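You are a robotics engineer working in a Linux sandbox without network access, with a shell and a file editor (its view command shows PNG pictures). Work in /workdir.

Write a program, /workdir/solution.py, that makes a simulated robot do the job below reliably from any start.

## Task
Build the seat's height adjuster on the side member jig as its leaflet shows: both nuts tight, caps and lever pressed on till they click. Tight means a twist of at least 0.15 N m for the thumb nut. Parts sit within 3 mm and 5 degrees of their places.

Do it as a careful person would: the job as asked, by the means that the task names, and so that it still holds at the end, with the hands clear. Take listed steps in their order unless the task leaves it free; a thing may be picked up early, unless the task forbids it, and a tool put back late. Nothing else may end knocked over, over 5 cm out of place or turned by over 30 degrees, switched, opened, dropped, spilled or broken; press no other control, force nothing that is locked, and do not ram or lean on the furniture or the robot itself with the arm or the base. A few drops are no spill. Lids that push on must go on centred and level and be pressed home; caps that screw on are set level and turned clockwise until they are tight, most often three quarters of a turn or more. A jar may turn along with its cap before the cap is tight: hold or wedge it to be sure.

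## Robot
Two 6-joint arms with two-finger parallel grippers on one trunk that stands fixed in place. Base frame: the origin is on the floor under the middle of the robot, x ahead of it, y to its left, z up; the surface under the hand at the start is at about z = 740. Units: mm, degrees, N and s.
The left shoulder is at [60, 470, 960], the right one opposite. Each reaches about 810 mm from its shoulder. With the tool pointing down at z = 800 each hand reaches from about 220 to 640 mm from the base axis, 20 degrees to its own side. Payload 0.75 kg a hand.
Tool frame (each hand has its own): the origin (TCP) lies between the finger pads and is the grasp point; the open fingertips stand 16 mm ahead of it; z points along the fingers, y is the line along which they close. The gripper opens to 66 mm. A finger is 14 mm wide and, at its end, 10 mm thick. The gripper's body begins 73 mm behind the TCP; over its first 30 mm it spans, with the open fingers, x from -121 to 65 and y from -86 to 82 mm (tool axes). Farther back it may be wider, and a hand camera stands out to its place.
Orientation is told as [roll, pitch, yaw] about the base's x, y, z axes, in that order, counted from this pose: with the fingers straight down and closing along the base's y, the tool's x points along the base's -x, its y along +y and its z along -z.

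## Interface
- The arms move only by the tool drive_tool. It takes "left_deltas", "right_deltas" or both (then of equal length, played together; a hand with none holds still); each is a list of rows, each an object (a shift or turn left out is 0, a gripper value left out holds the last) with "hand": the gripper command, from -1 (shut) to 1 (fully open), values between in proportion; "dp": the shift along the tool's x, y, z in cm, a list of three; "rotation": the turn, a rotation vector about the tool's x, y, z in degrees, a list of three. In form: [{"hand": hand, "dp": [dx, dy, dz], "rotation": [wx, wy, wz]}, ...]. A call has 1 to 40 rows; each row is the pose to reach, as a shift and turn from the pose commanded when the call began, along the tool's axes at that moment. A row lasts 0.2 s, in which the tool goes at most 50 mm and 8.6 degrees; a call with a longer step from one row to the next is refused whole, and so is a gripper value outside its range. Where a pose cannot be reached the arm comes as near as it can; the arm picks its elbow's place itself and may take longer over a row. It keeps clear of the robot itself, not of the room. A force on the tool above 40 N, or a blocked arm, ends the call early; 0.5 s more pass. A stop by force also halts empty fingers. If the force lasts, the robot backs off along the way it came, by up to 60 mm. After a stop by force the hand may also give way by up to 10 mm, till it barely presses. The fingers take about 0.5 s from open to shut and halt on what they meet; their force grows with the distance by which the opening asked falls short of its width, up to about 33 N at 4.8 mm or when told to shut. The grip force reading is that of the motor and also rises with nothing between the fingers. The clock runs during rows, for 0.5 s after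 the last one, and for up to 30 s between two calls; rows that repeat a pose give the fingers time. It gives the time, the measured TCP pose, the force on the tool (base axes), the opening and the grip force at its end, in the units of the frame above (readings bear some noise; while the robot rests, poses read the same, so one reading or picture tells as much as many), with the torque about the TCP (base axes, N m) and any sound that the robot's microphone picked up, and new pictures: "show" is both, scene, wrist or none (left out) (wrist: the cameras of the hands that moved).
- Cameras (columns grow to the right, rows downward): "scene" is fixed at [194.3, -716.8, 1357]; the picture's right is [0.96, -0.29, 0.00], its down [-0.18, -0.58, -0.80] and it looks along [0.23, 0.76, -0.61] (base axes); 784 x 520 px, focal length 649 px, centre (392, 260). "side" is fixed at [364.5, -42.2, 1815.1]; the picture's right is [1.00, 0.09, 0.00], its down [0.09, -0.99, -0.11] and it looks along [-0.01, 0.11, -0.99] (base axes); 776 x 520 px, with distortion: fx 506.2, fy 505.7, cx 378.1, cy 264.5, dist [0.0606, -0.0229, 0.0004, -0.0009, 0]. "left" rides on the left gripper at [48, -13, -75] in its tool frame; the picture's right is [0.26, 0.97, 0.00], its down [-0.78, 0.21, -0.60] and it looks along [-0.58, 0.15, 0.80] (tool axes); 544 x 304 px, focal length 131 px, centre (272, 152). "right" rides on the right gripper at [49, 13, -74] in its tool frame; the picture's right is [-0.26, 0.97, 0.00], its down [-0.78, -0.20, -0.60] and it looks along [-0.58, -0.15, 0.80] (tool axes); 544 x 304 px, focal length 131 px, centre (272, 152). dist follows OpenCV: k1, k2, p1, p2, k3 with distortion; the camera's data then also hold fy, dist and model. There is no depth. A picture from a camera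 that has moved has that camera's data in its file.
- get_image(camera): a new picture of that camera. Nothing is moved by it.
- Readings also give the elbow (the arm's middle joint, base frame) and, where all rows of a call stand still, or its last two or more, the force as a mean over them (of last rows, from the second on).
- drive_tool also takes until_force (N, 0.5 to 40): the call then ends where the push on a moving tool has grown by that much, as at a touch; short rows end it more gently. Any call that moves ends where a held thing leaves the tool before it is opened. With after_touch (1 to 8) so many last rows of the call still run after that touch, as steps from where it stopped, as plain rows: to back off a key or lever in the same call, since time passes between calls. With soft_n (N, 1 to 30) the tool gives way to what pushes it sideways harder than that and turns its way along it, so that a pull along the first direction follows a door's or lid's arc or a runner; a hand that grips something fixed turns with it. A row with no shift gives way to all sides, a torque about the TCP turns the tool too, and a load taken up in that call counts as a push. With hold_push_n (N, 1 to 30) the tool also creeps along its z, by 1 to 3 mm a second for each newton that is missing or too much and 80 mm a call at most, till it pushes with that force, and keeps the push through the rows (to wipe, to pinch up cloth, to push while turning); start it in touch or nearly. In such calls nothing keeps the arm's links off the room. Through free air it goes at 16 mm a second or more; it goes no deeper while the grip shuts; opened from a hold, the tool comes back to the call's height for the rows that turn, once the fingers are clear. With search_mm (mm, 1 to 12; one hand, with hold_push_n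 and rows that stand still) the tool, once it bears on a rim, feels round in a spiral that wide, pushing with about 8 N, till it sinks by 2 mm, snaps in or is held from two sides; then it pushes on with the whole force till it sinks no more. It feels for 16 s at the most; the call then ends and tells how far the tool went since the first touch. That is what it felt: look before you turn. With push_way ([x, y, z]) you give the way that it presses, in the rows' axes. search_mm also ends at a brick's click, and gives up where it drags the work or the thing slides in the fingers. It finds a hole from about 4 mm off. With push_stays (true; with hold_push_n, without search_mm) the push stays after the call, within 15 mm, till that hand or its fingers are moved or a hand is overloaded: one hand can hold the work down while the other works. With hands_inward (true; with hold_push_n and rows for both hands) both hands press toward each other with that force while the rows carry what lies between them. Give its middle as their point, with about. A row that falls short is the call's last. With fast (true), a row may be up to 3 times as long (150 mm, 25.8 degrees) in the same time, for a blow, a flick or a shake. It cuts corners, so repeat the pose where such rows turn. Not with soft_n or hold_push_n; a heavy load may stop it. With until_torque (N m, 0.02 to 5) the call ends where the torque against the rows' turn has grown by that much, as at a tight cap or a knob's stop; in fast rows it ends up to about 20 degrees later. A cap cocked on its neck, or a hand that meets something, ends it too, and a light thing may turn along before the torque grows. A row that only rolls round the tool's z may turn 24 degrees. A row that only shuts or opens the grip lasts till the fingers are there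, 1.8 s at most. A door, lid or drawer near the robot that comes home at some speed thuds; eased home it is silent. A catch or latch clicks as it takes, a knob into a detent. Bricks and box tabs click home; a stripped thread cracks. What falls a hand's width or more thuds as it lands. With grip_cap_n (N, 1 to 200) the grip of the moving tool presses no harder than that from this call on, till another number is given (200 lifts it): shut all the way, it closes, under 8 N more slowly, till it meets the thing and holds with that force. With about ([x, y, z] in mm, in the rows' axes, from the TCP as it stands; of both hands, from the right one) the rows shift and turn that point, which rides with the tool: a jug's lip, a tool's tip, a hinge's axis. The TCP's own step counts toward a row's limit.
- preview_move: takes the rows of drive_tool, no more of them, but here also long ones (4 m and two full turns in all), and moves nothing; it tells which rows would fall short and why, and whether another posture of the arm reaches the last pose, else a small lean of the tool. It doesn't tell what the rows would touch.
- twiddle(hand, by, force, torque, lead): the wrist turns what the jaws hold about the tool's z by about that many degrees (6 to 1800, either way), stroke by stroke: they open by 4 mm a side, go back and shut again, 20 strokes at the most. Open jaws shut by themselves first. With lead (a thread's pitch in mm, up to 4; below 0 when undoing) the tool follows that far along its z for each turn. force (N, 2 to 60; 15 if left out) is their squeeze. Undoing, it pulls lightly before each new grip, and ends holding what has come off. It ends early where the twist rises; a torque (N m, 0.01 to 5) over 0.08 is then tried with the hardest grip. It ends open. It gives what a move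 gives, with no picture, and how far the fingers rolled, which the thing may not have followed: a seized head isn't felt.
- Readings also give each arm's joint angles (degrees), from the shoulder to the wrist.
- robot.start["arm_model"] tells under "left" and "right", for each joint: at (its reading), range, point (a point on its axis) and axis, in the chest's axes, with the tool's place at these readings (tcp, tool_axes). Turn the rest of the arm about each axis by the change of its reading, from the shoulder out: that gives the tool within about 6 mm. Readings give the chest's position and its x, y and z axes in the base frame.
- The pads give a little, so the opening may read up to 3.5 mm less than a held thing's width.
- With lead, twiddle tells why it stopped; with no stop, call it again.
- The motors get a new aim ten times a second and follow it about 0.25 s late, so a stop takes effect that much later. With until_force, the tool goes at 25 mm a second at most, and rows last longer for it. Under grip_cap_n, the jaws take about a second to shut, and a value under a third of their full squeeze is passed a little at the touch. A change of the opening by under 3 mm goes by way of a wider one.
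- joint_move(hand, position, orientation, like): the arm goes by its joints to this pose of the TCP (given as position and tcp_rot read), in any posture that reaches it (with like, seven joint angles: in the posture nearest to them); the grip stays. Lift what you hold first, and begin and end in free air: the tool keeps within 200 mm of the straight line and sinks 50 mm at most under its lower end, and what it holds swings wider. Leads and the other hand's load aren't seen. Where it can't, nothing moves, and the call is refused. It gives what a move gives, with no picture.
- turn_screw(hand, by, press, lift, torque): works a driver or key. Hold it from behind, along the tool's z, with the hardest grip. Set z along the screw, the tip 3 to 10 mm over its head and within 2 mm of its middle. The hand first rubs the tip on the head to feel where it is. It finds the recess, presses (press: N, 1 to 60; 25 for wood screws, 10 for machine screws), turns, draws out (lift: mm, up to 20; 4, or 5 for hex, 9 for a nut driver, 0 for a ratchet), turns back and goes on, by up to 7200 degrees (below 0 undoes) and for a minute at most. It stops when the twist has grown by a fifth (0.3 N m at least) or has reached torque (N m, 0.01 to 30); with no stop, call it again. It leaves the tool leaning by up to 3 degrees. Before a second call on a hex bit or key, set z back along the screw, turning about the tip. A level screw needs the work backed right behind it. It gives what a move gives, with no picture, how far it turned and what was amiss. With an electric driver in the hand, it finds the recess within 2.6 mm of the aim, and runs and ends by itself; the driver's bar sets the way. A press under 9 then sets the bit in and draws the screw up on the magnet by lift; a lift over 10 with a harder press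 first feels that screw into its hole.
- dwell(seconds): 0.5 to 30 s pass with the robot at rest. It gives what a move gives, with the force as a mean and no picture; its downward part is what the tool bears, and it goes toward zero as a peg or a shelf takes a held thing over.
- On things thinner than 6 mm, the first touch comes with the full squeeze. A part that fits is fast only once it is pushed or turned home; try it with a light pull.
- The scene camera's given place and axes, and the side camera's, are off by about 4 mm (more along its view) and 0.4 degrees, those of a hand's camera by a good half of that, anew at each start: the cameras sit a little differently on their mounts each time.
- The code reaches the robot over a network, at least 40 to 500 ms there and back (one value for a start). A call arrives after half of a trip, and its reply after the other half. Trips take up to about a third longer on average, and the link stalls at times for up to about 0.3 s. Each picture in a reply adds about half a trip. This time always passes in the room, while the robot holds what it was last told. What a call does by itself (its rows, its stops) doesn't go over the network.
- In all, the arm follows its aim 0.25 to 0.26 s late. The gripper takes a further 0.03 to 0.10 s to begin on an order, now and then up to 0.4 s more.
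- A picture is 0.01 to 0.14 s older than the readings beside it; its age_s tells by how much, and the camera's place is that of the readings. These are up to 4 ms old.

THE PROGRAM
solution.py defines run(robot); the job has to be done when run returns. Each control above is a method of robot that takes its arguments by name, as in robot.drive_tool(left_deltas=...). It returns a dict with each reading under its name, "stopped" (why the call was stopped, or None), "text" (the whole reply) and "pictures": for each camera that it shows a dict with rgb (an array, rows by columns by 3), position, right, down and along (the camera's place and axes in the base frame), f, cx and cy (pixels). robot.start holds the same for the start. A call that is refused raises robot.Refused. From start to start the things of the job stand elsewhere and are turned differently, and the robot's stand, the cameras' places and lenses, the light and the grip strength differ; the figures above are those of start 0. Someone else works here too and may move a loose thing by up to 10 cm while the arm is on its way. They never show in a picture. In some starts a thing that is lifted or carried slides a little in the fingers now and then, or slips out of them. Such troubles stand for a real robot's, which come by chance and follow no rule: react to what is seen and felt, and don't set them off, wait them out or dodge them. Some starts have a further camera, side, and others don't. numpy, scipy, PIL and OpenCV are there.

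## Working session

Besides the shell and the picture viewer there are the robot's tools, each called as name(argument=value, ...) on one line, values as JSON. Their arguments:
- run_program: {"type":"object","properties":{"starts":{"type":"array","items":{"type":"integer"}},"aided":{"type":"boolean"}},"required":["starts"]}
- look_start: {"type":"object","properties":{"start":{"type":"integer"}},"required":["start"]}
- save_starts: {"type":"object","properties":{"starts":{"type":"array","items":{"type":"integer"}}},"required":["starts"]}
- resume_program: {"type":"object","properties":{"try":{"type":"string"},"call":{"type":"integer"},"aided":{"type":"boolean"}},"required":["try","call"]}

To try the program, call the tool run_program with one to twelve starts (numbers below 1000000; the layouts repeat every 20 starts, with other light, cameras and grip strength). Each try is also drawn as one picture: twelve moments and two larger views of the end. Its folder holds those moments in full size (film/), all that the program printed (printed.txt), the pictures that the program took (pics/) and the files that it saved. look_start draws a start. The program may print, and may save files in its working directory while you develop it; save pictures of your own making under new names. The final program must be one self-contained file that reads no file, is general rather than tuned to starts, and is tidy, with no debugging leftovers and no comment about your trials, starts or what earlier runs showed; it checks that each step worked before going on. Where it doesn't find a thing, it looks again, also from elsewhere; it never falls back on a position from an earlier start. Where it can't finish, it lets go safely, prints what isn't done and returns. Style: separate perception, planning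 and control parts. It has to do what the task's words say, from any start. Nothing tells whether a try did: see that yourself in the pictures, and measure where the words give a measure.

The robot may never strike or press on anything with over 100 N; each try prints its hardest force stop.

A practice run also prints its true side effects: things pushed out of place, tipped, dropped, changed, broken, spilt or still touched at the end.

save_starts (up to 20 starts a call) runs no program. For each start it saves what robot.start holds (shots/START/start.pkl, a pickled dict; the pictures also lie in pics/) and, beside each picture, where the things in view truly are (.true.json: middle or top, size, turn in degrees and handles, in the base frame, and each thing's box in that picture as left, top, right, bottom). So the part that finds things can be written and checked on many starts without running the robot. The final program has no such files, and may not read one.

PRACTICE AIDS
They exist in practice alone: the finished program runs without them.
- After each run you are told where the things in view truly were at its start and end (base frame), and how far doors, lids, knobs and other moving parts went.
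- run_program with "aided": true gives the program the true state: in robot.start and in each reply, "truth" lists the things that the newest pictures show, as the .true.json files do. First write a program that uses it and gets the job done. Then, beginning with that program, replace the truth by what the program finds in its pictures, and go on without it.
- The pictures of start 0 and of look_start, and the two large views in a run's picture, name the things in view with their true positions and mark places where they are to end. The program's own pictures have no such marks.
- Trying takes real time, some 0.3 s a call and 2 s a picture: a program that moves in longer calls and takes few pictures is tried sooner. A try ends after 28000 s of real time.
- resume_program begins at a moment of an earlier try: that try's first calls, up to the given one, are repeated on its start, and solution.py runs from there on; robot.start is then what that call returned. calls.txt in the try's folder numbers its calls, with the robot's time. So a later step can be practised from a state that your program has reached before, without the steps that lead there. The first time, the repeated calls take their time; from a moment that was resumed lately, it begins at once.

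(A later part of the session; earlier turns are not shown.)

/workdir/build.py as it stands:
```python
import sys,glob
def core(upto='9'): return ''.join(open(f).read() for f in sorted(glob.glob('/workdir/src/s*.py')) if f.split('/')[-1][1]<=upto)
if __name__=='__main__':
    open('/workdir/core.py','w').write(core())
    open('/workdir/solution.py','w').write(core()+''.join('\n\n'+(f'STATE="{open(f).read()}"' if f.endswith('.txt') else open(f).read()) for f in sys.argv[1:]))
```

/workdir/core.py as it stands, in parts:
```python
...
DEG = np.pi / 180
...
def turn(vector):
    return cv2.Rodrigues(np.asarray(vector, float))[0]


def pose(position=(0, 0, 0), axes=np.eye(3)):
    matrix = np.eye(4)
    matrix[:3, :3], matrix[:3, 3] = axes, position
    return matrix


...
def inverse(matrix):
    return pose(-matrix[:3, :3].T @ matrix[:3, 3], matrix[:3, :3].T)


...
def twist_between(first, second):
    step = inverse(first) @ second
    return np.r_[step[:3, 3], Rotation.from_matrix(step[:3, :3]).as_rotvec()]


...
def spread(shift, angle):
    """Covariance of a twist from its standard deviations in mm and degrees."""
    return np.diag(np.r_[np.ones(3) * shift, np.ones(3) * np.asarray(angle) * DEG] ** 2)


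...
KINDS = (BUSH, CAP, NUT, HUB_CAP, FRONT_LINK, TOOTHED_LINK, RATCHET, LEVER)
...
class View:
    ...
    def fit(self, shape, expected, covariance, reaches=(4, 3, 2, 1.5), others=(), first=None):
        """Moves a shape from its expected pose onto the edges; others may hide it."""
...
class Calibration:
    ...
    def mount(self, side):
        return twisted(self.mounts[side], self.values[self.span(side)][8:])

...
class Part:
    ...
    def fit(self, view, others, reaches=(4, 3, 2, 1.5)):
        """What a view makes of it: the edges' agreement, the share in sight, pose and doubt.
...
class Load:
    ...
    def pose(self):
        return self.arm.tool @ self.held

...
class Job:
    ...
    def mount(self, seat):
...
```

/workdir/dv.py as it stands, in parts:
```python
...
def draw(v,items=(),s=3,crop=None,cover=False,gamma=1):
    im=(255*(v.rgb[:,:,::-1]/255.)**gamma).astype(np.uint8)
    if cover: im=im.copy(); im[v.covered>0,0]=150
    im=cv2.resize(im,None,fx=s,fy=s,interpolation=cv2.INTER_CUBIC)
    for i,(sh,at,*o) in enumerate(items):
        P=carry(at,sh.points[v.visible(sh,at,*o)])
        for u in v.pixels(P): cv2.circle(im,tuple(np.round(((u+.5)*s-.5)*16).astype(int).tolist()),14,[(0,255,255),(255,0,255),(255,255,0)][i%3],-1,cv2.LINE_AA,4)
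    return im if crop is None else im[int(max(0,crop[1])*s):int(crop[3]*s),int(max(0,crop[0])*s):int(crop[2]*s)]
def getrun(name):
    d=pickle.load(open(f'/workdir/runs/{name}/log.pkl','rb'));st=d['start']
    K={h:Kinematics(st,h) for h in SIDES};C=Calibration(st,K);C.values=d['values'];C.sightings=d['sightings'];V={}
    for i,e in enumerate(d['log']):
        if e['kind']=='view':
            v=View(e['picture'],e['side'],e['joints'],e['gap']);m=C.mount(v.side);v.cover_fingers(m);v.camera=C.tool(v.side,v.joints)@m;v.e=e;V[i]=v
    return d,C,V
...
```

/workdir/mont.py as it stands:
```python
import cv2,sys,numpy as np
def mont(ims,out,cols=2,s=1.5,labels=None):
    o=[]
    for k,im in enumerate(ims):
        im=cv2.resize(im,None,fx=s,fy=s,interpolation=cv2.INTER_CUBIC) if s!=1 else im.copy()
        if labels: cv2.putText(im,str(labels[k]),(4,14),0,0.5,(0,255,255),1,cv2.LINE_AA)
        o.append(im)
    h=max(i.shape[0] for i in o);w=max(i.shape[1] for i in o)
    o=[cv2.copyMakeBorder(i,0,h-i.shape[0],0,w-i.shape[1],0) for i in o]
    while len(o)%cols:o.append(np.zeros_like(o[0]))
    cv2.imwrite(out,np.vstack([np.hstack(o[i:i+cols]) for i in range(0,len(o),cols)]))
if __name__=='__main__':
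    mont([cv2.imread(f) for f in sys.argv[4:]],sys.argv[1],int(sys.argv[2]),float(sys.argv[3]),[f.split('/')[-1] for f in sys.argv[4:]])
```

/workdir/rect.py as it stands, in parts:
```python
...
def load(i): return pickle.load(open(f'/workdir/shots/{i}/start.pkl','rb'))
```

```bash
cd /workdir && cat t17.py t18.py t20.py dv.py; python3 t17.py 'runs/024*' | cut -c1-200 | tail -90
```

```text
import pickle,sys,glob,collections,re
for n in sorted(glob.glob(sys.argv[1])):
    d=pickle.load(open(n+'/log.pkl','rb'))
    for i,e in enumerate(d['log']):
        if e['kind']=='call':
            x=[l for l in e['reply']['text'].split('\n') if not l.startswith(('t:','left_','right_','chest','left joints','right joints')) and 'snap' not in l]
            if x: print(n,i+1,e['control'],x)
from dv import *
d,C,V=getrun(sys.argv[1]);lo,hi=int(sys.argv[2]),int(sys.argv[3]);ims=[]
for i,v in V.items():
    if lo<=i<=hi:
        its=[(KINDS[k].shape,at) for k,at in v.e.get('parts',[])][-1:]
        u=v.pixels(carry(inverse(C.mount(v.side)),np.array([[0,0,25.]])))[0];r=int(sys.argv[4]) if len(sys.argv)>4 else 55
        im=draw(v,its,int(round(200/r)),(u[0]-r,u[1]-r,u[0]+r,u[1]+r*.6),gamma=.8).copy();cv2.putText(im,str(i),(5,20),0,.7,(0,255,0),2);ims.append(im)
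n=3;ims=[cv2.resize(i,ims[0].shape[1::-1]) for i in ims];ims+=[0*ims[0]]*(-len(ims)%n)
cv2.imwrite('v/a.png',np.vstack([np.hstack(ims[i:i+n]) for i in range(0,len(ims),n)]))
from dv import *
d,C,V=getrun(sys.argv[1]);lo,hi=int(sys.argv[2]),int(sys.argv[3]);side=sys.argv[4];K=C.kinematics[side]
cmd=None
for i,e in enumerate(d['log']):
    if e['kind']!='call':continue
    a=e['args'];r=e['reply'];rows=a.get(side+'_deltas')
    if e['control']=='joint_move' and a['hand']==side: cmd=pose(a['position'],Rotation.from_euler('xyz',a['orientation'],degrees=True).as_matrix()@TOOL_DOWN)
    elif rows and cmd is not None:
        cmd=twisted(cmd,np.r_[np.array(rows[-1]['dp'])*10,np.array(rows[-1]['rotation'])*DEG])
        if r['stopped'] or 'hold_push_n' in a: cmd=None
    if lo<=i+1<=hi:
        q=K.joints(read_pose(r,side));T=C.tool(side,q);A=Arm.__new__(Arm);A.kinematics=K
        lean=(K.joints(cmd)-A.aim(q,0))/(A.aim(q,1)-A.aim(q,0)) if cmd is not None else ''
        print(i+1,e['control'][:5],len(rows or []),'hub',np.round(carry(T,(0,0,11.5))-C.jig[:3,3],1),'cmdz',None if cmd is None else round(cmd[2,3],1),'q',np.round(q/DEG,1),'lean',np.round(lean,1) if cmd is not None else '','gap',r[side+'_finger_gap'])
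# offline helpers
import build,pickle,sys
open('/workdir/core.py','w').write(build.core())
from core import *
from mont import mont
np.set_printoptions(precision=2,suppress=True,linewidth=200)
def shot(s): return pickle.load(open(f'/workdir/shots/{s}/start.pkl','rb'))
def mkview(rep,h,K): return View(rep['pictures'][h],h,K[h].joints(read_pose(rep,h)),rep[h+'_finger_gap'])
def draw(v,items=(),s=3,crop=None,cover=False,gamma=1):
    im=(255*(v.rgb[:,:,::-1]/255.)**gamma).astype(np.uint8)
    if cover: im=im.copy(); im[v.covered>0,0]=150
    im=cv2.resize(im,None,fx=s,fy=s,interpolation=cv2.INTER_CUBIC)
    for i,(sh,at,*o) in enumerate(items):
        P=carry(at,sh.points[v.visible(sh,at,*o)])
        for u in v.pixels(P): cv2.circle(im,tuple(np.round(((u+.5)*s-.5)*16).astype(int).tolist()),14,[(0,255,255),(255,0,255),(255,255,0)][i%3],-1,cv2.LINE_AA,4)
    return im if crop is None else im[int(max(0,crop[1])*s):int(crop[3]*s),int(max(0,crop[0])*s):int(crop[2]*s)]
def getrun(name):
    d=pickle.load(open(f'/workdir/runs/{name}/log.pkl','rb'));st=d['start']
    K={h:Kinematics(st,h) for h in SIDES};C=Calibration(st,K);C.values=d['values'];C.sightings=d['sightings'];V={}
    for i,e in enumerate(d['log']):
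        if e['kind']=='view':
            v=View(e['picture'],e['side'],e['joints'],e['gap']);m=C.mount(v.side);v.cover_fingers(m);v.camera=C.tool(v.side,v.joints)@m;v.e=e;V[i]=v
    return d,C,V
def around(v,p,r=60,s=4,items=(),gamma=.8):
    u=v.pixels(carry(inverse(v.camera),np.array([p],float)))[0];return draw(v,items,s,(u[0]-r,u[1]-r*.75,u[0]+r,u[1]+r*.75),gamma=gamma)
def refit(C,V,fingers=True):
    C.sightings=[];K=C.kinematics
    for h in SIDES:
        for v in [v for v in V.values() if v.side==h and v.gap>60][:3]:
            at,cov=C.expect(h);f=v.fit(Fingers(v.gap),at,cov,(8,6,4,3,2,1.5))
            if f.agreement>.85:C.sightings.append((h,None,f.pose,np.linalg.solve(np.eye(6)+f.information@C.wobble(h,f.pose),f.information),f.pull*0))
    fits=[]
    for v in V.values():
        at,cov=C.expect(v.side,v.joints);f=v.fit(JIG,at,C.wobble(v.side,at)*25,(3,2,1.5))
        if f.agreement>.7 and f.seen>60: fits.append((v,f))
    for v,f in fits:
        blur=np.eye(6)+f.information@C.wobble(v.side,f.pose);C.sightings.append((v.side,v.joints,f.pose,np.linalg.solve(blur,f.information),np.linalg.solve(blur,f.pull)))
    for _ in range(4): C.add(v.side,v.joints,Fit(f.pose))
    for v in V.values(): v.camera=C.tool(v.side,v.joints)@C.mount(v.side)
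def ortho(v,T,z,x0,x1,y0,y1,res=.2,grid=10):
    x,y=np.meshgrid(np.arange(x0,x1,res),np.arange(y1,y0,-res));u=v.pixels(carry(inverse(v.camera)@T,np.dstack([x,y,0*x+z]))).astype(np.float32)
    im=cv2.remap((255*(v.rgb[:,:,::-1]/255.)**.8).astype(np.uint8),u[...,0],u[...,1],cv2.INTER_CUBIC)
    for a in range(int(np.ceil(x0/grid))*grid,x1,grid):
        for b in range(int(np.ceil(y0/grid))*grid,y1,grid): cv2.circle(im,(int((a-x0)/res),int((y1-b)/res)),2 if a==0 or b==0 else 1,(0,0,255),-1)
    return im
runs/024_start314 346 drive_tool ['stops so far: 1']
runs/024_start314 347 drive_tool ['stops so far: 1']
runs/024_start314 348 drive_tool ['stops so far: 1']
runs/024_start314 349 drive_tool ['stops so far: 1']
runs/024_start314 350 drive_tool ['stops so far: 1']
runs/024_start314 351 drive_tool ['stops so far: 1']
runs/024_start314 352 drive_tool ['stops so far: 1']
runs/024_start314 353 drive_tool ['stops so far: 1']
runs/024_start314 354 drive_tool ['stops so far: 1']
runs/024_start314 355 drive_tool ['stops so far: 1']
runs/024_start314 356 drive_tool ['stops so far: 1']
runs/024_start314 357 drive_tool ['stops so far: 1']
runs/024_start314 358 drive_tool ['stops so far: 1']
runs/024_start314 359 drive_tool ['stops so far: 1']
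runs/024_start314 360 drive_tool ['stops so far: 1']
runs/024_start314 361 drive_tool ['stops so far: 1']
runs/024_start314 362 drive_tool ['stops so far: 1']
runs/024_start314 363 drive_tool ['stops so far: 1']
runs/024_start314 364 drive_tool ['stops so far: 1']
runs/024_start314 365 drive_tool ['stops so far: 1']
runs/024_start314 366 drive_tool ['stops so far: 1']
runs/024_start314 367 drive_tool ['stops so far: 1']
runs/024_start314 368 drive_tool ['stops so far: 1']
runs/024_start314 369 drive_tool ['stops so far: 1']
runs/024_start314 370 drive_tool ['stops so far: 1']
runs/024_start314 371 drive_tool ['stops so far: 1']
runs/024_start314 372 drive_tool ['stops so far: 1']
runs/024_start314 373 drive_tool ['stops so far: 1']
runs/024_start314 374 drive_tool ['stops so far: 1']
runs/024_start314 375 drive_tool ['stops so far: 1']
runs/024_start314 376 drive_tool ['stops so far: 1']
runs/024_start314 377 drive_tool ['stops so far: 1']
runs/024_start314 378 drive_tool ['stops so far: 1']
runs/024_start314 379 drive_tool ['stops so far: 1']
runs/024_start314 380 drive_tool ['stops so far: 1']
runs/024_start314 381 drive_tool ['stops so far: 1']
runs/024_start314 382 drive_tool ['stops so far: 1']
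runs/024_start314 383 drive_tool ['stops so far: 1']
runs/024_start314 384 drive_tool ['stops so far: 1']
runs/024_start314 385 drive_tool ['stops so far: 1']
runs/024_start314 386 drive_tool ['stops so far: 1']
runs/024_start314 387 drive_tool ['stops so far: 1']
runs/024_start314 388 drive_tool ['stops so far: 1']
runs/024_start314 389 drive_tool ['stops so far: 1']
runs/024_start314 390 drive_tool ['stops so far: 1']
runs/024_start314 392 drive_tool ['stops so far: 1']
runs/024_start314 394 drive_tool ['stops so far: 1']
runs/024_start314 396 drive_tool ['stops so far: 1']
runs/024_start314 397 drive_tool ['stops so far: 1']
runs/024_start314 398 drive_tool ['stops so far: 1']
runs/024_start314 399 drive_tool ['stops so far: 1']
runs/024_start314 401 drive_tool ['stops so far: 1']
runs/024_start314 403 drive_tool ['stops so far: 1']
runs/024_start314 404 drive_tool ['stops so far: 1']
runs/024_start314 405 drive_tool ['stops so far: 1']
runs/024_start314 406 drive_tool ['stops so far: 1']
runs/024_start314 407 drive_tool ['stops so far: 1']
runs/024_start314 408 drive_tool ['stops so far: 1']
runs/024_start314 410 drive_tool ['stops so far: 1']
runs/024_start314 412 drive_tool ['stops so far: 1']
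runs/024_start314 413 drive_tool ['stops so far: 1']
runs/024_start314 414 drive_tool ['stops so far: 1']
runs/024_start314 415 drive_tool ['stops so far: 1']
runs/024_start314 416 drive_tool ['stops so far: 1']
runs/024_start314 417 drive_tool ['stops so far: 1']
runs/024_start314 418 drive_tool ['stops so far: 1']
runs/024_start314 420 drive_tool ['stops so far: 1']
runs/024_start314 422 drive_tool ['stops so far: 1']
runs/024_start314 423 drive_tool ['stops so far: 1']
runs/024_start314 424 drive_tool ['stops so far: 1']
runs/024_start314 425 drive_tool ['stops so far: 1']
runs/024_start314 426 drive_tool ['stops so far: 1']
runs/024_start314 427 drive_tool ['stops so far: 1']
runs/024_start314 428 drive_tool ['stops so far: 1']
runs/024_start314 429 drive_tool ['stops so far: 1']
runs/024_start314 430 drive_tool ['stops so far: 1']
runs/024_start314 431 drive_tool ['stops so far: 1']
runs/024_start314 432 drive_tool ['stops so far: 1']
runs/024_start314 433 drive_tool ['stops so far: 1']
runs/024_start314 434 drive_tool ['stops so far: 1']
runs/024_start314 435 drive_tool ['stops so far: 1']
runs/024_start314 437 drive_tool ['stops so far: 2, the hardest at 40 N', 'stopped in row 9 (left hand): the force on the tool passed its limit at 40 N (the readings are from after the stop); the comm
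runs/024_start315 256 drive_tool ['stopped in row 9 (right hand): the held thing left the tool; the commanded pose is now the measured one']
runs/024_start315 257 drive_tool ['heard: thud']
runs/024_start315 283 drive_tool ['the right tool went since the first touch: [2.6, 2.3, -8.7]']
runs/024_start318 429 drive_tool ['stopped in row 14 (right hand): the held thing left the tool; the commanded pose is now the measured one']
runs/024_start318 538 drive_tool ['stopped in row 4 (right hand): the held thing left the tool; the commanded pose is now the measured one']
runs/024_start318 558 drive_tool ['heard: pop']
runs/024_start318 589 drive_tool ['stopped in row 4 (right hand): the held thing left the tool; the commanded pose is now the measured one']
runs/024_start318 612 drive_tool ['heard: pop']
```

```bash
cd /workdir && cat > t17.py <<'E'
import pickle,sys,glob
for n in sorted(glob.glob(sys.argv[1])):
    d=pickle.load(open(n+'/log.pkl','rb'))
    for i,e in enumerate(d['log']):
        if e['kind']=='call':
            x=[l.replace('; the commanded pose is now the measured one','')[:130] for l in e['reply']['text'].split('\n') if not l.startswith(('t:','left_','right_','chest','left joints','right joints','stops so far')) and ('snap' not in l or len(sys.argv)>2)]
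            if x: print(n[5:],i+1,e['control'][:5],x)
E
python3 t17.py 'runs/024_start30[02]' s; python3 t17.py 'runs/024_start314' s; python3 t18.py 024_start318 170 258 50
```

```text
024_start300 135 drive ['heard: snap']
024_start300 153 drive ['heard: snap']
024_start300 170 drive ['heard: snap']
024_start300 190 drive ['heard: snap']
024_start300 431 drive ['heard: snap']
024_start300 457 drive ['the right tool went since the first touch: [0.1, -0.6, -1.0]', 'heard: snap', 'stopped in row 3 (right hand): it sank and bears again, or is held from two sides']
024_start302 145 drive ['heard: snap']
024_start302 165 drive ['heard: snap']
024_start302 185 drive ['heard: snap']
024_start302 208 drive ['heard: snap']
024_start302 365 drive ['the right tool went since the first touch: [-0.5, -1.3, -2.7]', 'stopped in row 3 (right hand): it sank and bears again, or is held from two sides']
024_start302 472 drive ['stopped in row 7 (right hand): the force on the tool passed its limit at 40 N (the readings are from after the stop)']
024_start314 142 drive ['heard: snap']
024_start314 160 drive ['heard: snap']
024_start314 183 drive ['heard: snap']
024_start314 201 drive ['heard: snap']
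024_start314 215 drive ['stopped in row 7 (right hand): the arm was blocked']
024_start314 437 drive ['stopped in row 9 (left hand): the force on the tool passed its limit at 40 N (the readings are from after the stop)']
```

View /workdir/v/a.png

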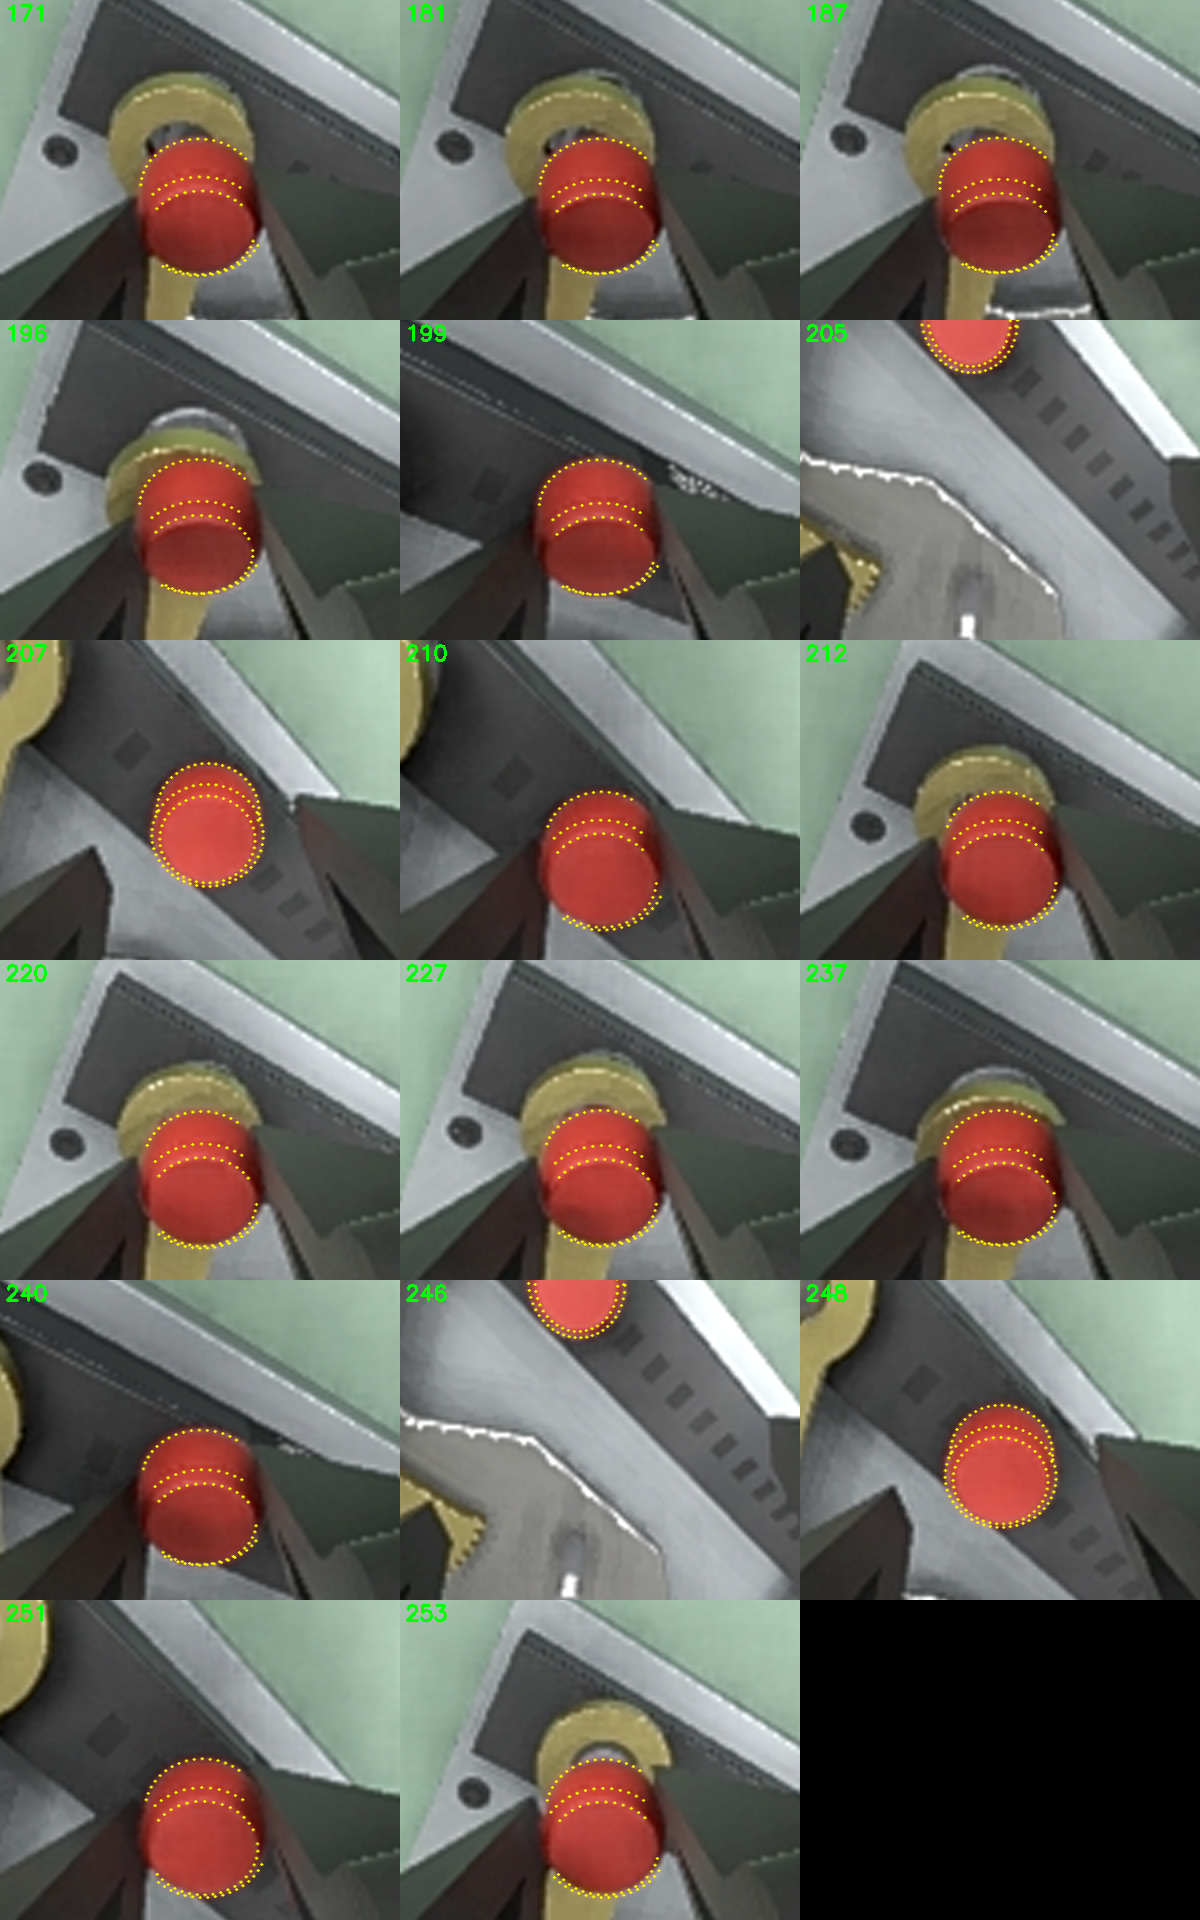

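```bash
cd /workdir && grep -v "  jig\|CHECK" runs/024_start318/notes.txt | awk '/toothed link (left|right)/{p=1} /front link (left|right)/{p=0} p' | cut -c1-170; grep "track 1[67][0-9]" runs/024_start318/notes.txt | cut -c1-170;  grep -h "SEATED toothed\|SEATED front" runs/02[34]*/notes.txt
```

```text
74 toothed link left cost 7.37 tilt 30.0 False
76   track 75 toothed link True 0.92 0.7 [0.25 0.37 0.49] [ 0.02 -0.07 -0.1 ] z 12.5 gap 65.7
78   track 77 toothed link True 0.89 0.31 [-0.43  0.18  0.76] [-0.   -0.05 -0.07] z 13.25 gap 49.9
79    approach 0 [ 2.17 -0.82  2.56] 2.32
80    approach 1 [-1.85 -0.42 -1.27] 1.9
81    approach 2 [ 3.17 -0.66  0.86] 3.23
82    approach 3 [-0.8  -0.45 -0.67] 0.92
84   track 83 toothed link True 0.99 0.18 [ 0.61 -0.18 -0.18] [-0.76 -0.4  -0.68] z 13.08 gap 34.8
86   track 85 toothed link True 0.94 0.19 [ 0.18 -0.04 -0.19] [ 0.93 -0.57 -1.49] z 49.14 gap 34.7
86 miss [ 2.32 -3.97 20.65] [ 0.16 -0.46 -1.96] held [-25.51 -48.56  35.71]
87    approach 0 [ 1.66 -2.26  4.65] 3.16
88    approach 1 [ 1.37 -1.9   4.82] 2.72
89    approach 2 [-0.63 -0.42  0.74] 0.82
89 entry [ 0.63  0.42 19.46]
90   track 89 toothed link True 0.96 0.19 [ 0.12 -0.07 -0.23] [ 0.27  0.09 -0.28] z 47.71 gap 34.7
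90 miss [-0.45 -0.39 19.15] [-0.44  0.08 -0.5 ] held [-25.37 -48.69  35.89]
91    approach 0 [ 0.66 -1.88  2.88] 2.32
92    approach 1 [-0.51  0.57  0.65] 0.79
92 entry [ 0.51 -0.57  9.55]
93 in [ 0.51 -0.84  3.99] [ 2.5 -0.8  3.6]
94 down [ 0.19 -0.7   0.75] [-2.4  4.1  5.9] []
97   track 96 toothed link True 0.71 0.41 [0.62 1.95 0.3 ] [ 2.23 -1.18  0.37] z 28.86 gap 43.8
97 SEATED toothed link True [ 0.62  1.95  0.3   2.23 -1.18  0.37] 205.3
161   track 160 retaining cap True 0.8 0.82 [ 0.01 -0.64 -0.25] [ 0.   -0.02  0.  ] z -0.39 gap 65.4
163   track 162 retaining cap True 0.69 0.83 [ 0.18  0.47 -0.01] [-0.    0.01 -0.  ] z -0.4 gap 38.4
170   track 169 retaining cap True 0.84 0.53 [-0.15  0.18 -0.4 ] [-0.2   0.18  0.  ] z -0.8 gap 21.8
172   track 171 retaining cap True 0.91 0.55 [-0.06  0.05 -0.23] [0.68 1.03 0.  ] z 54.85 gap 21.8
117 SEATED toothed link [ 0.61  0.29 -0.29  2.06 -0.04  0.1 ] 234.0
137 SEATED front link [ 0.68 -0.98 -1.48  0.05  0.63  0.3 ] 272.4
126 SEATED toothed link [-0.04  0.47  0.53  0.59 -0.69  0.06] 282.0
146 SEATED front link [ 0.3  -0.06 -0.79 -0.18 -0.2   0.32] 324.7
156 SEATED toothed link [-0.22 -0.07  1.2   0.68 -0.23 -0.22] 379.9
177 SEATED front link [ 0.48 -0.79 -1.37  0.27  0.14  0.32] 429.9
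101 SEATED toothed link True [ 0.36 -0.39  0.52  2.   -1.56 -0.58] 201.1
120 SEATED front link True [ 0.05 -0.38 -0.61 -0.36  0.04  0.14] 230.5
106 SEATED toothed link True [ 0.29 -0.19  0.3   1.58 -1.33 -0.26] 238.2
127 SEATED front link True [-0.17 -0.   -1.87 -0.31  0.29  0.24] 277.6
159 SEATED toothed link True [-0.33  0.43  0.09  1.21 -0.32  0.17] 366.3
184 SEATED front link True [-0.28 -0.54 -1.33 -0.22  0.83  0.43] 419.2
100 SEATED toothed link True [ 0.14  0.99 -0.36  1.94 -0.52 -0.32] 207.5
123 SEATED front link True [-0.27 -0.2  -1.13  0.27  0.53  0.1 ] 245.4
110 SEATED toothed link True [ 0.18  0.7   2.48  3.69  1.62 -0.1 ] 231.7
131 SEATED front link True [-0.03  0.38 -0.61  0.13  0.7   0.45] 271.3
97 SEATED toothed link True [ 0.62  1.95  0.3   2.23 -1.18  0.37] 205.3
117 SEATED front link True [-0.11 -0.91 -1.68 -0.36  0.47  0.4 ] 238.8
```

```bash
cd /workdir && python3 t18.py 024_start318 70 104 90
```

```text
(no output)
```

View /workdir/v/a.png

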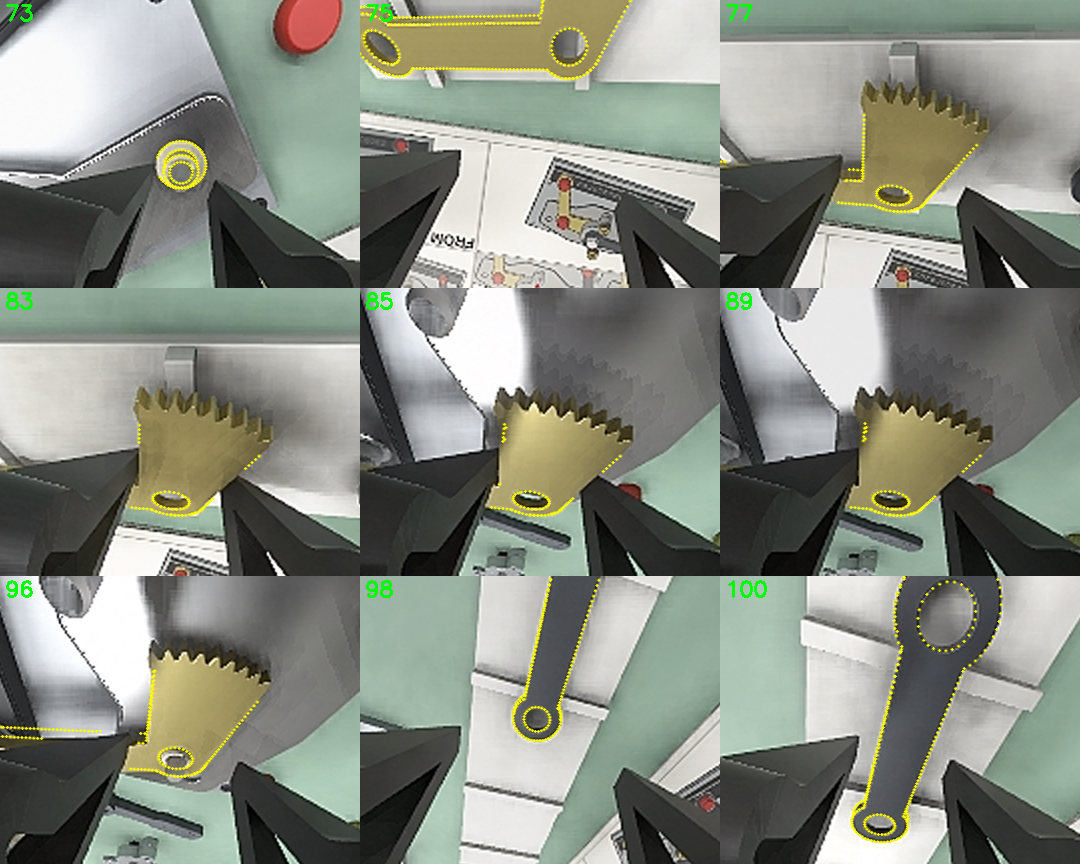

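```bash
cd /workdir && f(){ grep -v "  jig\|CHECK" runs/024_start$1/notes.txt | awk -v a=$2 -v b=$3 '$1>=a && $1<=b' | sed 's/  */ /g' | cut -c1-170; echo; }; grep -n TROUBLE runs/024_start30[03]/notes.txt runs/024_start31[45]/notes.txt | cut -c1-140; f 300 193 215; f 314 205 228; f 303 30 45; f 318 375 390; f 318 418 430; f 315 245 262
```

```text
runs/024_start300/notes.txt:169:206 TROUBLE the right hand did not get to its place 371.3 []
runs/024_start303/notes.txt:5:45 TROUBLE the pivot bush is not where it was 123.1 []
runs/024_start314/notes.txt:171:215 TROUBLE the right arm was stopped: stopped in row 7 (right hand): the arm was blocked; the commanded pos
runs/024_start314/notes.txt:293:435 TROUBLE the height lever did not click 775.3 ['stops so far: 1']
runs/024_start315/notes.txt:207:256 TROUBLE the right arm was stopped: stopped in row 9 (right hand): the held thing left the tool; the comm
194 track 193 retaining cap True 0.74 0.83 [-0.11 0.18 0.16] [ 0.49 2.23 -0. ] z 36.17 gap 32.4
194 SEATED cap on the front rail pin True [-0.11 0.18 0.16 0.49 2.23 -0. ] 346.1
194 ratchet unit right cost 4.52 tilt 15.0 False
197 track 196 ratchet unit True 0.93 0.89 [-0.27 0.1 -0.2 ] [ 0.01 -0.01 -0.32] z -0.31 gap 65.7
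199 track 198 ratchet unit True 0.91 1.0 [ 0.02 -0.11 -0.01] [ 0.05 0.03 -0.03] z -0.31 gap 65.7
200 approach 0 [1.59 0.36 0.4 ] 1.63
201 approach 1 [0.05 0.66 1.57] 0.66
202 approach 2 [-1.25 -1.53 -2.39] 1.98
203 approach 3 [1.43 1.83 3. ] 2.33
204 approach 4 [-3.12 -2.37 -2.13] 3.92
205 approach 5 [3.39 1.15 2.57] 3.58
206 approach 6 [-1.7 -1.16 -4.4 ] 2.06
206 TROUBLE the right hand did not get to its place 371.3 []
209 ratchet unit right cost 4.51 tilt 15.0 False
211 track 210 ratchet unit True 0.91 0.89 [-0.02 -0.26 -0.04] [ 0.03 0.01 -0.05] z -0.35 gap 65.7
213 track 212 ratchet unit True 0.88 1.0 [0.02 0.36 0.36] [ 0.04 -0. 0.03] z 0.01 gap 65.7
214 approach 0 [ 1.34 -0.31 1.45] 1.37
215 approach 1 [-0.48 0.13 -0.8 ] 0.5

205 track 204 retaining cap True 0.69 0.83 [0.15 0.26 0.45] [ 1.23 1.79 -0. ] z 36.46 gap 31.8
205 SEATED cap on the front rail pin True [ 0.15 0.26 0.45 1.23 1.79 -0. ] 375.9
205 ratchet unit right cost 16.32 tilt 30.0 True
208 track 207 ratchet unit True 0.72 0.96 [-1.07 0.59 1.02] [0.03 0.04 0.96] z 1.06 gap 66.1
210 track 209 ratchet unit True 0.65 1.0 [ 0.38 -0.16 0.27] [ 0.07 0.09 -0.01] z 1.33 gap 66.1
211 approach 0 [1.92 1.8 3.07] 2.63
212 approach 1 [-0.03 -1.49 -0.83] 1.49
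214 track 213 ratchet unit True 0.75 0.82 [-0.07 -0.33 0.27] [ 0.57 0.39 -0.19] z 1.59 gap 53.3
215 TROUBLE the right arm was stopped: stopped in row 7 (right hand): the arm was blocked; the commanded pose is now the measured one 398.5 ['stops so far: 1', 'stopped i
216 track 215 ratchet unit True 0.67 0.83 [-0.01 0.16 0.18] [-0.07 0.47 -0.4 ] z 14.34 gap 53.3
219 track 218 ratchet unit True 0.71 0.82 [ 0.01 0.07 -0.04] [ 0.47 -0.33 -0.47] z 4.6 gap 53.3
223 ratchet unit right cost 5.66 tilt 15.0 False
225 track 224 ratchet unit True 0.81 0.92 [0.3 0.43 0.12] [-0.02 -0.02 0.07] z 0.12 gap 66.0
227 track 226 ratchet unit True 0.71 1.0 [ 0.18 -0.14 0.22] [ 0. 0. -0.15] z 0.34 gap 66.0
228 approach 0 [ 1.08 -0.02 0.38] 1.08

40 bush on the rear pivot left cost 5.96 tilt 3.0 True
43 track 42 pivot bush True 0.85 0.91 [-0.55 -0.35 -0.03] [-0. 0. -0.] z -0.0 gap 66.1
45 track 44 pivot bush False 0.01 0.89 [ 0.02 -0.01 0.03] [0. 0. 0.] z 0.03 gap 31.1
45 TROUBLE the pivot bush is not where it was 123.1 []

375 track 374 thumb nut True 0.99 0.78 [-0.32 -0.02 0.35] [0.83 0.12 0. ] z 56.06 gap 29.8
375 SEATED nut on the far stud True [-0.32 -0.02 0.35 0.83 0.12 0. ] 662.3
375 nut on the near stud right cost 12.04 tilt 24.0 False
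378 TROUBLE the thumb nut has moved 672.4 []
381 nut on the near stud right cost 14.31 tilt 30.0 True
383 TROUBLE the thumb nut has moved 680.2 []
386 nut on the near stud right cost 12.35 tilt 24.0 False
388 track 387 thumb nut True 1.0 0.8 [-0.06 -0.01 0.1 ] [ 0. -0.01 -0. ] z 0.15 gap 65.8
390 track 389 thumb nut True 0.96 0.81 [-0.19 0.08 -2.55] [ 0.01 -0.05 -0. ] z -2.4 gap 36.0

422 return 12.03 150.0 [-0.33 -0.16] 13.33 F [-3.2 -3.6 0.4] tw -0.05 gap 29.5
427 return 12.03 150.0 [0.59 0.02] 13.63 F [0.7 0.3 1.5] tw -0.02 gap 29.3
429 TROUBLE the right arm was stopped: stopped in row 14 (right hand): the held thing left the tool; the commanded pose is now the measured one 767.1 ['stopped in row 14 

245 down [-0.68 -0.13 1.15] [ 2.1 5.6 12.1] []
248 track 247 ratchet unit True 0.87 0.93 [-0.46 -0.36 0.96] [ 0.78 0.14 -0.13] z 26.72 gap 61.1
248 SEATED ratchet unit True [-0.46 -0.36 0.96 0.78 0.14 -0.13] 483.6
248 nut on the far stud right cost 8.09 tilt 15.0 False
250 track 249 thumb nut True 0.99 0.79 [-0.03 -0. 0.04] [ 0. -0.01 -0. ] z 0.05 gap 66.0
252 track 251 thumb nut True 0.96 0.81 [-0.44 0.06 -1.53] [ 0.01 -0.01 -0. ] z -1.48 gap 35.7
253 approach 0 [-0.4 -0.27 0.04] 0.48
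255 track 254 thumb nut True 1.0 0.5 [-0.62 0.05 0.15] [0.02 0.06 0. ] z -1.32 gap 20.3
256 TROUBLE the right arm was stopped: stopped in row 9 (right hand): the held thing left the tool; the commanded pose is now the measured one 497.8 ['stopped in row 9 (r
262 ON SEAT 0.49 [0.3 0.18 8.01]
```

```bash
cd /workdir && cat > t22.py <<'E'
from dv import *
import glob
# in-hand views: loose refit vs. recorded fit
for n in sorted(glob.glob(sys.argv[1])):
    d,C,V=getrun(n[5:])
    for i,v in V.items():
        if v.gap<55 and 'parts' in v.e:
            k,at=v.e['parts'][-1];kind=KINDS[k];held=C.mount(v.side)@at
            prev=[e for e in d['log'][:i] if e['kind']=='call' and any('hand' in r for r in e['args'].get(v.side+'_deltas',[]))]
            if not prev or [r for r in prev[-1]['args'][v.side+'_deltas'] if 'hand' in r][-1]['hand']>-1: continue
            f0=v.fit(kind.shape,at,spread(.1,.1),(2,1.5));best=None
            for a in (0,-8,8):
              for dx,dz in ((0,0),(3,0),(-3,0),(0,3),(0,-3)):
                h=pose((dx,0,14+dz),turn((0,a*DEG,0)))@pose((0,0,-14))@held
                f=v.fit(kind.shape,inverse(C.mount(v.side))@h,spread(1.5,(5,5,5 if kind.period else .01)),(3,2,1.5,1.5))
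                if best is None or f.agreement>best.agreement: best=f
            m=twist_between(at,best.pose)
            if best.agreement>f0.agreement+float(sys.argv[2]): print(n[5:],i,kind.name,'%.2f -> %.2f'%(f0.agreement,best.agreement),m[:3],m[3:]/DEG)
E
python3 t22.py 'runs/024*' 0.07; python3 - <<'E'
import sys;sys.path.insert(0,'/workdir')
from dv import *
d,C,V=getrun('024_start318')
ims=[cv2.resize(draw(V[i],s=1),None,fx=1.2,fy=1.2) for i in V if 376<=i<=389][:4]
cv2.imwrite('/workdir/v/a.png',np.vstack([np.hstack(ims[:2]),np.hstack(ims[2:4])]));print([i for i in V if 376<=i<=389])
E
```

```text
024_start300 92 toothed link 0.90 -> 0.98 [-0.02 -1.78  4.11] [-0.6  -2.99 -0.24]
024_start300 184 retaining cap 0.68 -> 0.75 [ 0.32  0.32 -1.5 ] [ 0.67  1.47 -0.08]
024_start302 89 toothed link 0.92 -> 0.99 [ 0.37  0.95 -2.08] [ 0.33  1.4  -0.23]
024_start302 91 toothed link 0.56 -> 0.86 [-0.14 -3.99 -5.12] [-9.77  1.27 -1.09]
024_start302 96 toothed link 0.60 -> 0.77 [ 0.99  0.19 -7.32] [-6.4   1.97 -1.03]
024_start302 138 retaining cap 0.70 -> 0.83 [ 1.02 -0.4  -1.89] [-0.99  0.54  0.  ]
024_start302 157 retaining cap 0.69 -> 0.82 [ 0.09 -0.   -0.28] [ 0.17  0.41 -0.  ]
024_start302 159 retaining cap 0.72 -> 0.81 [-0.02  0.39 -0.3 ] [ 2.75  1.94 -0.  ]
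024_start302 178 retaining cap 0.74 -> 0.83 [ 0.85  0.23 -1.28] [ 0.17  0.17 -0.  ]
024_start302 195 retaining cap 0.78 -> 0.87 [ 0.24  0.08 -0.8 ] [0.03 0.41 0.  ]
024_start302 222 ratchet unit 0.53 -> 0.70 [ 1.86  0.37 -1.62] [-0.19 -1.06 -0.07]
024_start302 224 ratchet unit 0.66 -> 0.76 [ 1.12 -0.01 -0.75] [ 0.12 -0.38  0.06]
024_start302 367 thumb nut 0.74 -> 0.98 [-1.15 -0.32 -0.1 ] [-1.06  3.72 -0.06]
024_start302 470 height lever 0.57 -> 0.66 [-0.62  0.3   0.7 ] [ 0.13  0.21 -0.13]
024_start303 57 pivot bush 0.73 -> 0.85 [-1.41 -0.44  1.61] [-1.04  2.95  0.04]
024_start303 69 pivot bush 0.65 -> 0.73 [-1.38  0.09  1.93] [-0.42  0.47  0.  ]
024_start303 71 pivot bush 0.62 -> 0.75 [-1.71  0.35  2.17] [ 0.69  1.42 -0.  ]
024_start303 190 retaining cap 0.62 -> 0.76 [ 0.67  0.15 -0.72] [-1.88 -4.   -0.08]
024_start303 205 retaining cap 0.75 -> 0.84 [ 0.66 -0.06 -0.7 ] [-1.   -0.77 -0.15]
024_start303 207 retaining cap 0.69 -> 0.77 [ 0.96 -0.27 -1.42] [-0.72  0.01 -0.  ]
024_start303 223 retaining cap 0.64 -> 0.74 [ 1.03  0.32 -2.5 ] [-0.89  0.    0.05]
024_start303 225 retaining cap 0.60 -> 0.76 [ 0.43  0.68 -1.67] [ 2.18  2.5  -0.2 ]
024_start303 245 retaining cap 0.63 -> 0.76 [ 0.37  0.22 -1.42] [ 1.81  3.28 -0.19]
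024_start303 279 retaining cap 0.60 -> 0.73 [-0.05  0.05 -1.71] [-1.34 10.96  0.09]
024_start303 281 retaining cap 0.58 -> 0.77 [ 0.32  0.36 -1.54] [ 1.14  2.66 -0.01]
024_start303 299 ratchet unit 0.68 -> 0.77 [-1.05 -0.25  0.25] [0.93 0.27 0.35]
024_start303 508 hub cap 0.81 -> 0.92 [ 1.14 -0.36 -1.26] [-0.62 -2.03 -0.03]
024_start303 510 hub cap 0.88 -> 0.96 [ 0.8  -0.49 -1.07] [-3.67 -1.16  0.  ]
024_start314 65 pivot bush 0.81 -> 0.89 [-0.83 -0.42  2.75] [-0.94 -0.14  0.  ]
024_start314 132 retaining cap 0.59 -> 0.70 [ 0.91 -0.2  -1.5 ] [0.14 0.47 0.  ]
024_start314 134 retaining cap 0.67 -> 0.78 [ 1.07 -0.49 -1.82] [-2.15  1.29 -0.  ]
024_start314 155 retaining cap 0.59 -> 0.72 [ 0.36  0.52 -1.78] [ 2.75  3.31 -0.33]
024_start314 193 retaining cap 0.66 -> 0.78 [ 0.16  0.07 -0.55] [ 0.51  0.99 -0.  ]
024_start314 195 retaining cap 0.63 -> 0.70 [-0.71  0.24 -0.24] [ 2.77 10.16 -0.28]
024_start315 49 pivot bush 0.63 -> 0.75 [-0.95  0.05  2.1 ] [ 3.85 -3.91 -0.01]
024_start315 61 pivot bush 0.83 -> 0.93 [-0.97  0.26  0.9 ] [ 0.41  2.35 -0.04]
024_start315 63 pivot bush 0.78 -> 0.89 [-1.19  0.25  1.09] [ 0.12  2.88 -0.01]
024_start315 82 pivot bush 0.84 -> 0.92 [-1.19 -0.6   2.38] [-1.28  0.53 -0.  ]
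024_start315 96 toothed link 0.80 -> 0.92 [ 0.5  -0.14  0.09] [-0.04 -0.22 -0.45]
024_start315 172 retaining cap 0.59 -> 0.71 [ 0.67  0.32 -2.62] [ 3.34  5.07 -0.26]
024_start315 174 retaining cap 0.51 -> 0.78 [ 0.43  1.14 -2.21] [3.98 3.31 0.  ]
024_start315 214 retaining cap 0.55 -> 0.62 [ 0.32  0.26 -1.72] [ 0.51  0.17 -0.  ]
024_start315 216 retaining cap 0.52 -> 0.63 [-0.39  0.29  1.09] [ 2.37 -6.   -0.01]
024_start318 67 pivot bush 0.85 -> 0.96 [-0.76 -0.08  1.32] [ 0.79  0.87 -0.1 ]
024_start318 169 retaining cap 0.78 -> 0.85 [ 0.65 -0.14 -1.12] [0.04 0.44 0.  ]
024_start318 181 retaining cap 0.82 -> 0.95 [ 0.78 -0.31 -1.08] [ 0.29 -2.15 -0.  ]
024_start318 199 retaining cap 0.84 -> 0.96 [-1.81  0.41  2.12] [-0.14  0.84  0.  ]
024_start318 212 retaining cap 0.73 -> 0.88 [ 0.52 -0.37 -1.23] [-0.82  0.44  0.  ]
024_start318 220 retaining cap 0.75 -> 0.96 [ 0.43 -0.26 -1.63] [0.23 2.42 0.03]
024_start318 227 retaining cap 0.88 -> 0.96 [ 0.09 -0.15 -0.77] [0.07 2.33 0.02]
024_start318 251 retaining cap 0.76 -> 0.84 [-0.28  0.31 -0.54] [-0.06  7.17  0.06]
024_start318 253 retaining cap 0.67 -> 0.82 [ 1.16 -0.42 -2.96] [-0.61  1.22  0.09]
024_start318 392 thumb nut 0.89 -> 0.96 [-2.62  0.48  2.27] [-0.08  0.38  0.  ]
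024_start318 394 thumb nut 0.89 -> 1.00 [-1.43  0.27  1.35] [-0.01 -0.02 -0.  ]
024_start318 559 hub cap 0.65 -> 0.80 [ 4.45 -0.05  3.99] [ -0.14 -13.34  -0.  ]
024_start318 610 hub cap 0.77 -> 0.86 [-0.3  -0.34  0.29] [ 1.35  8.57 -0.07]
024_start318 613 hub cap 0.54 -> 0.96 [ 0.04 -0.21  0.88] [ 1.51  0.64 -0.  ]
[377, 382, 387, 389]
```

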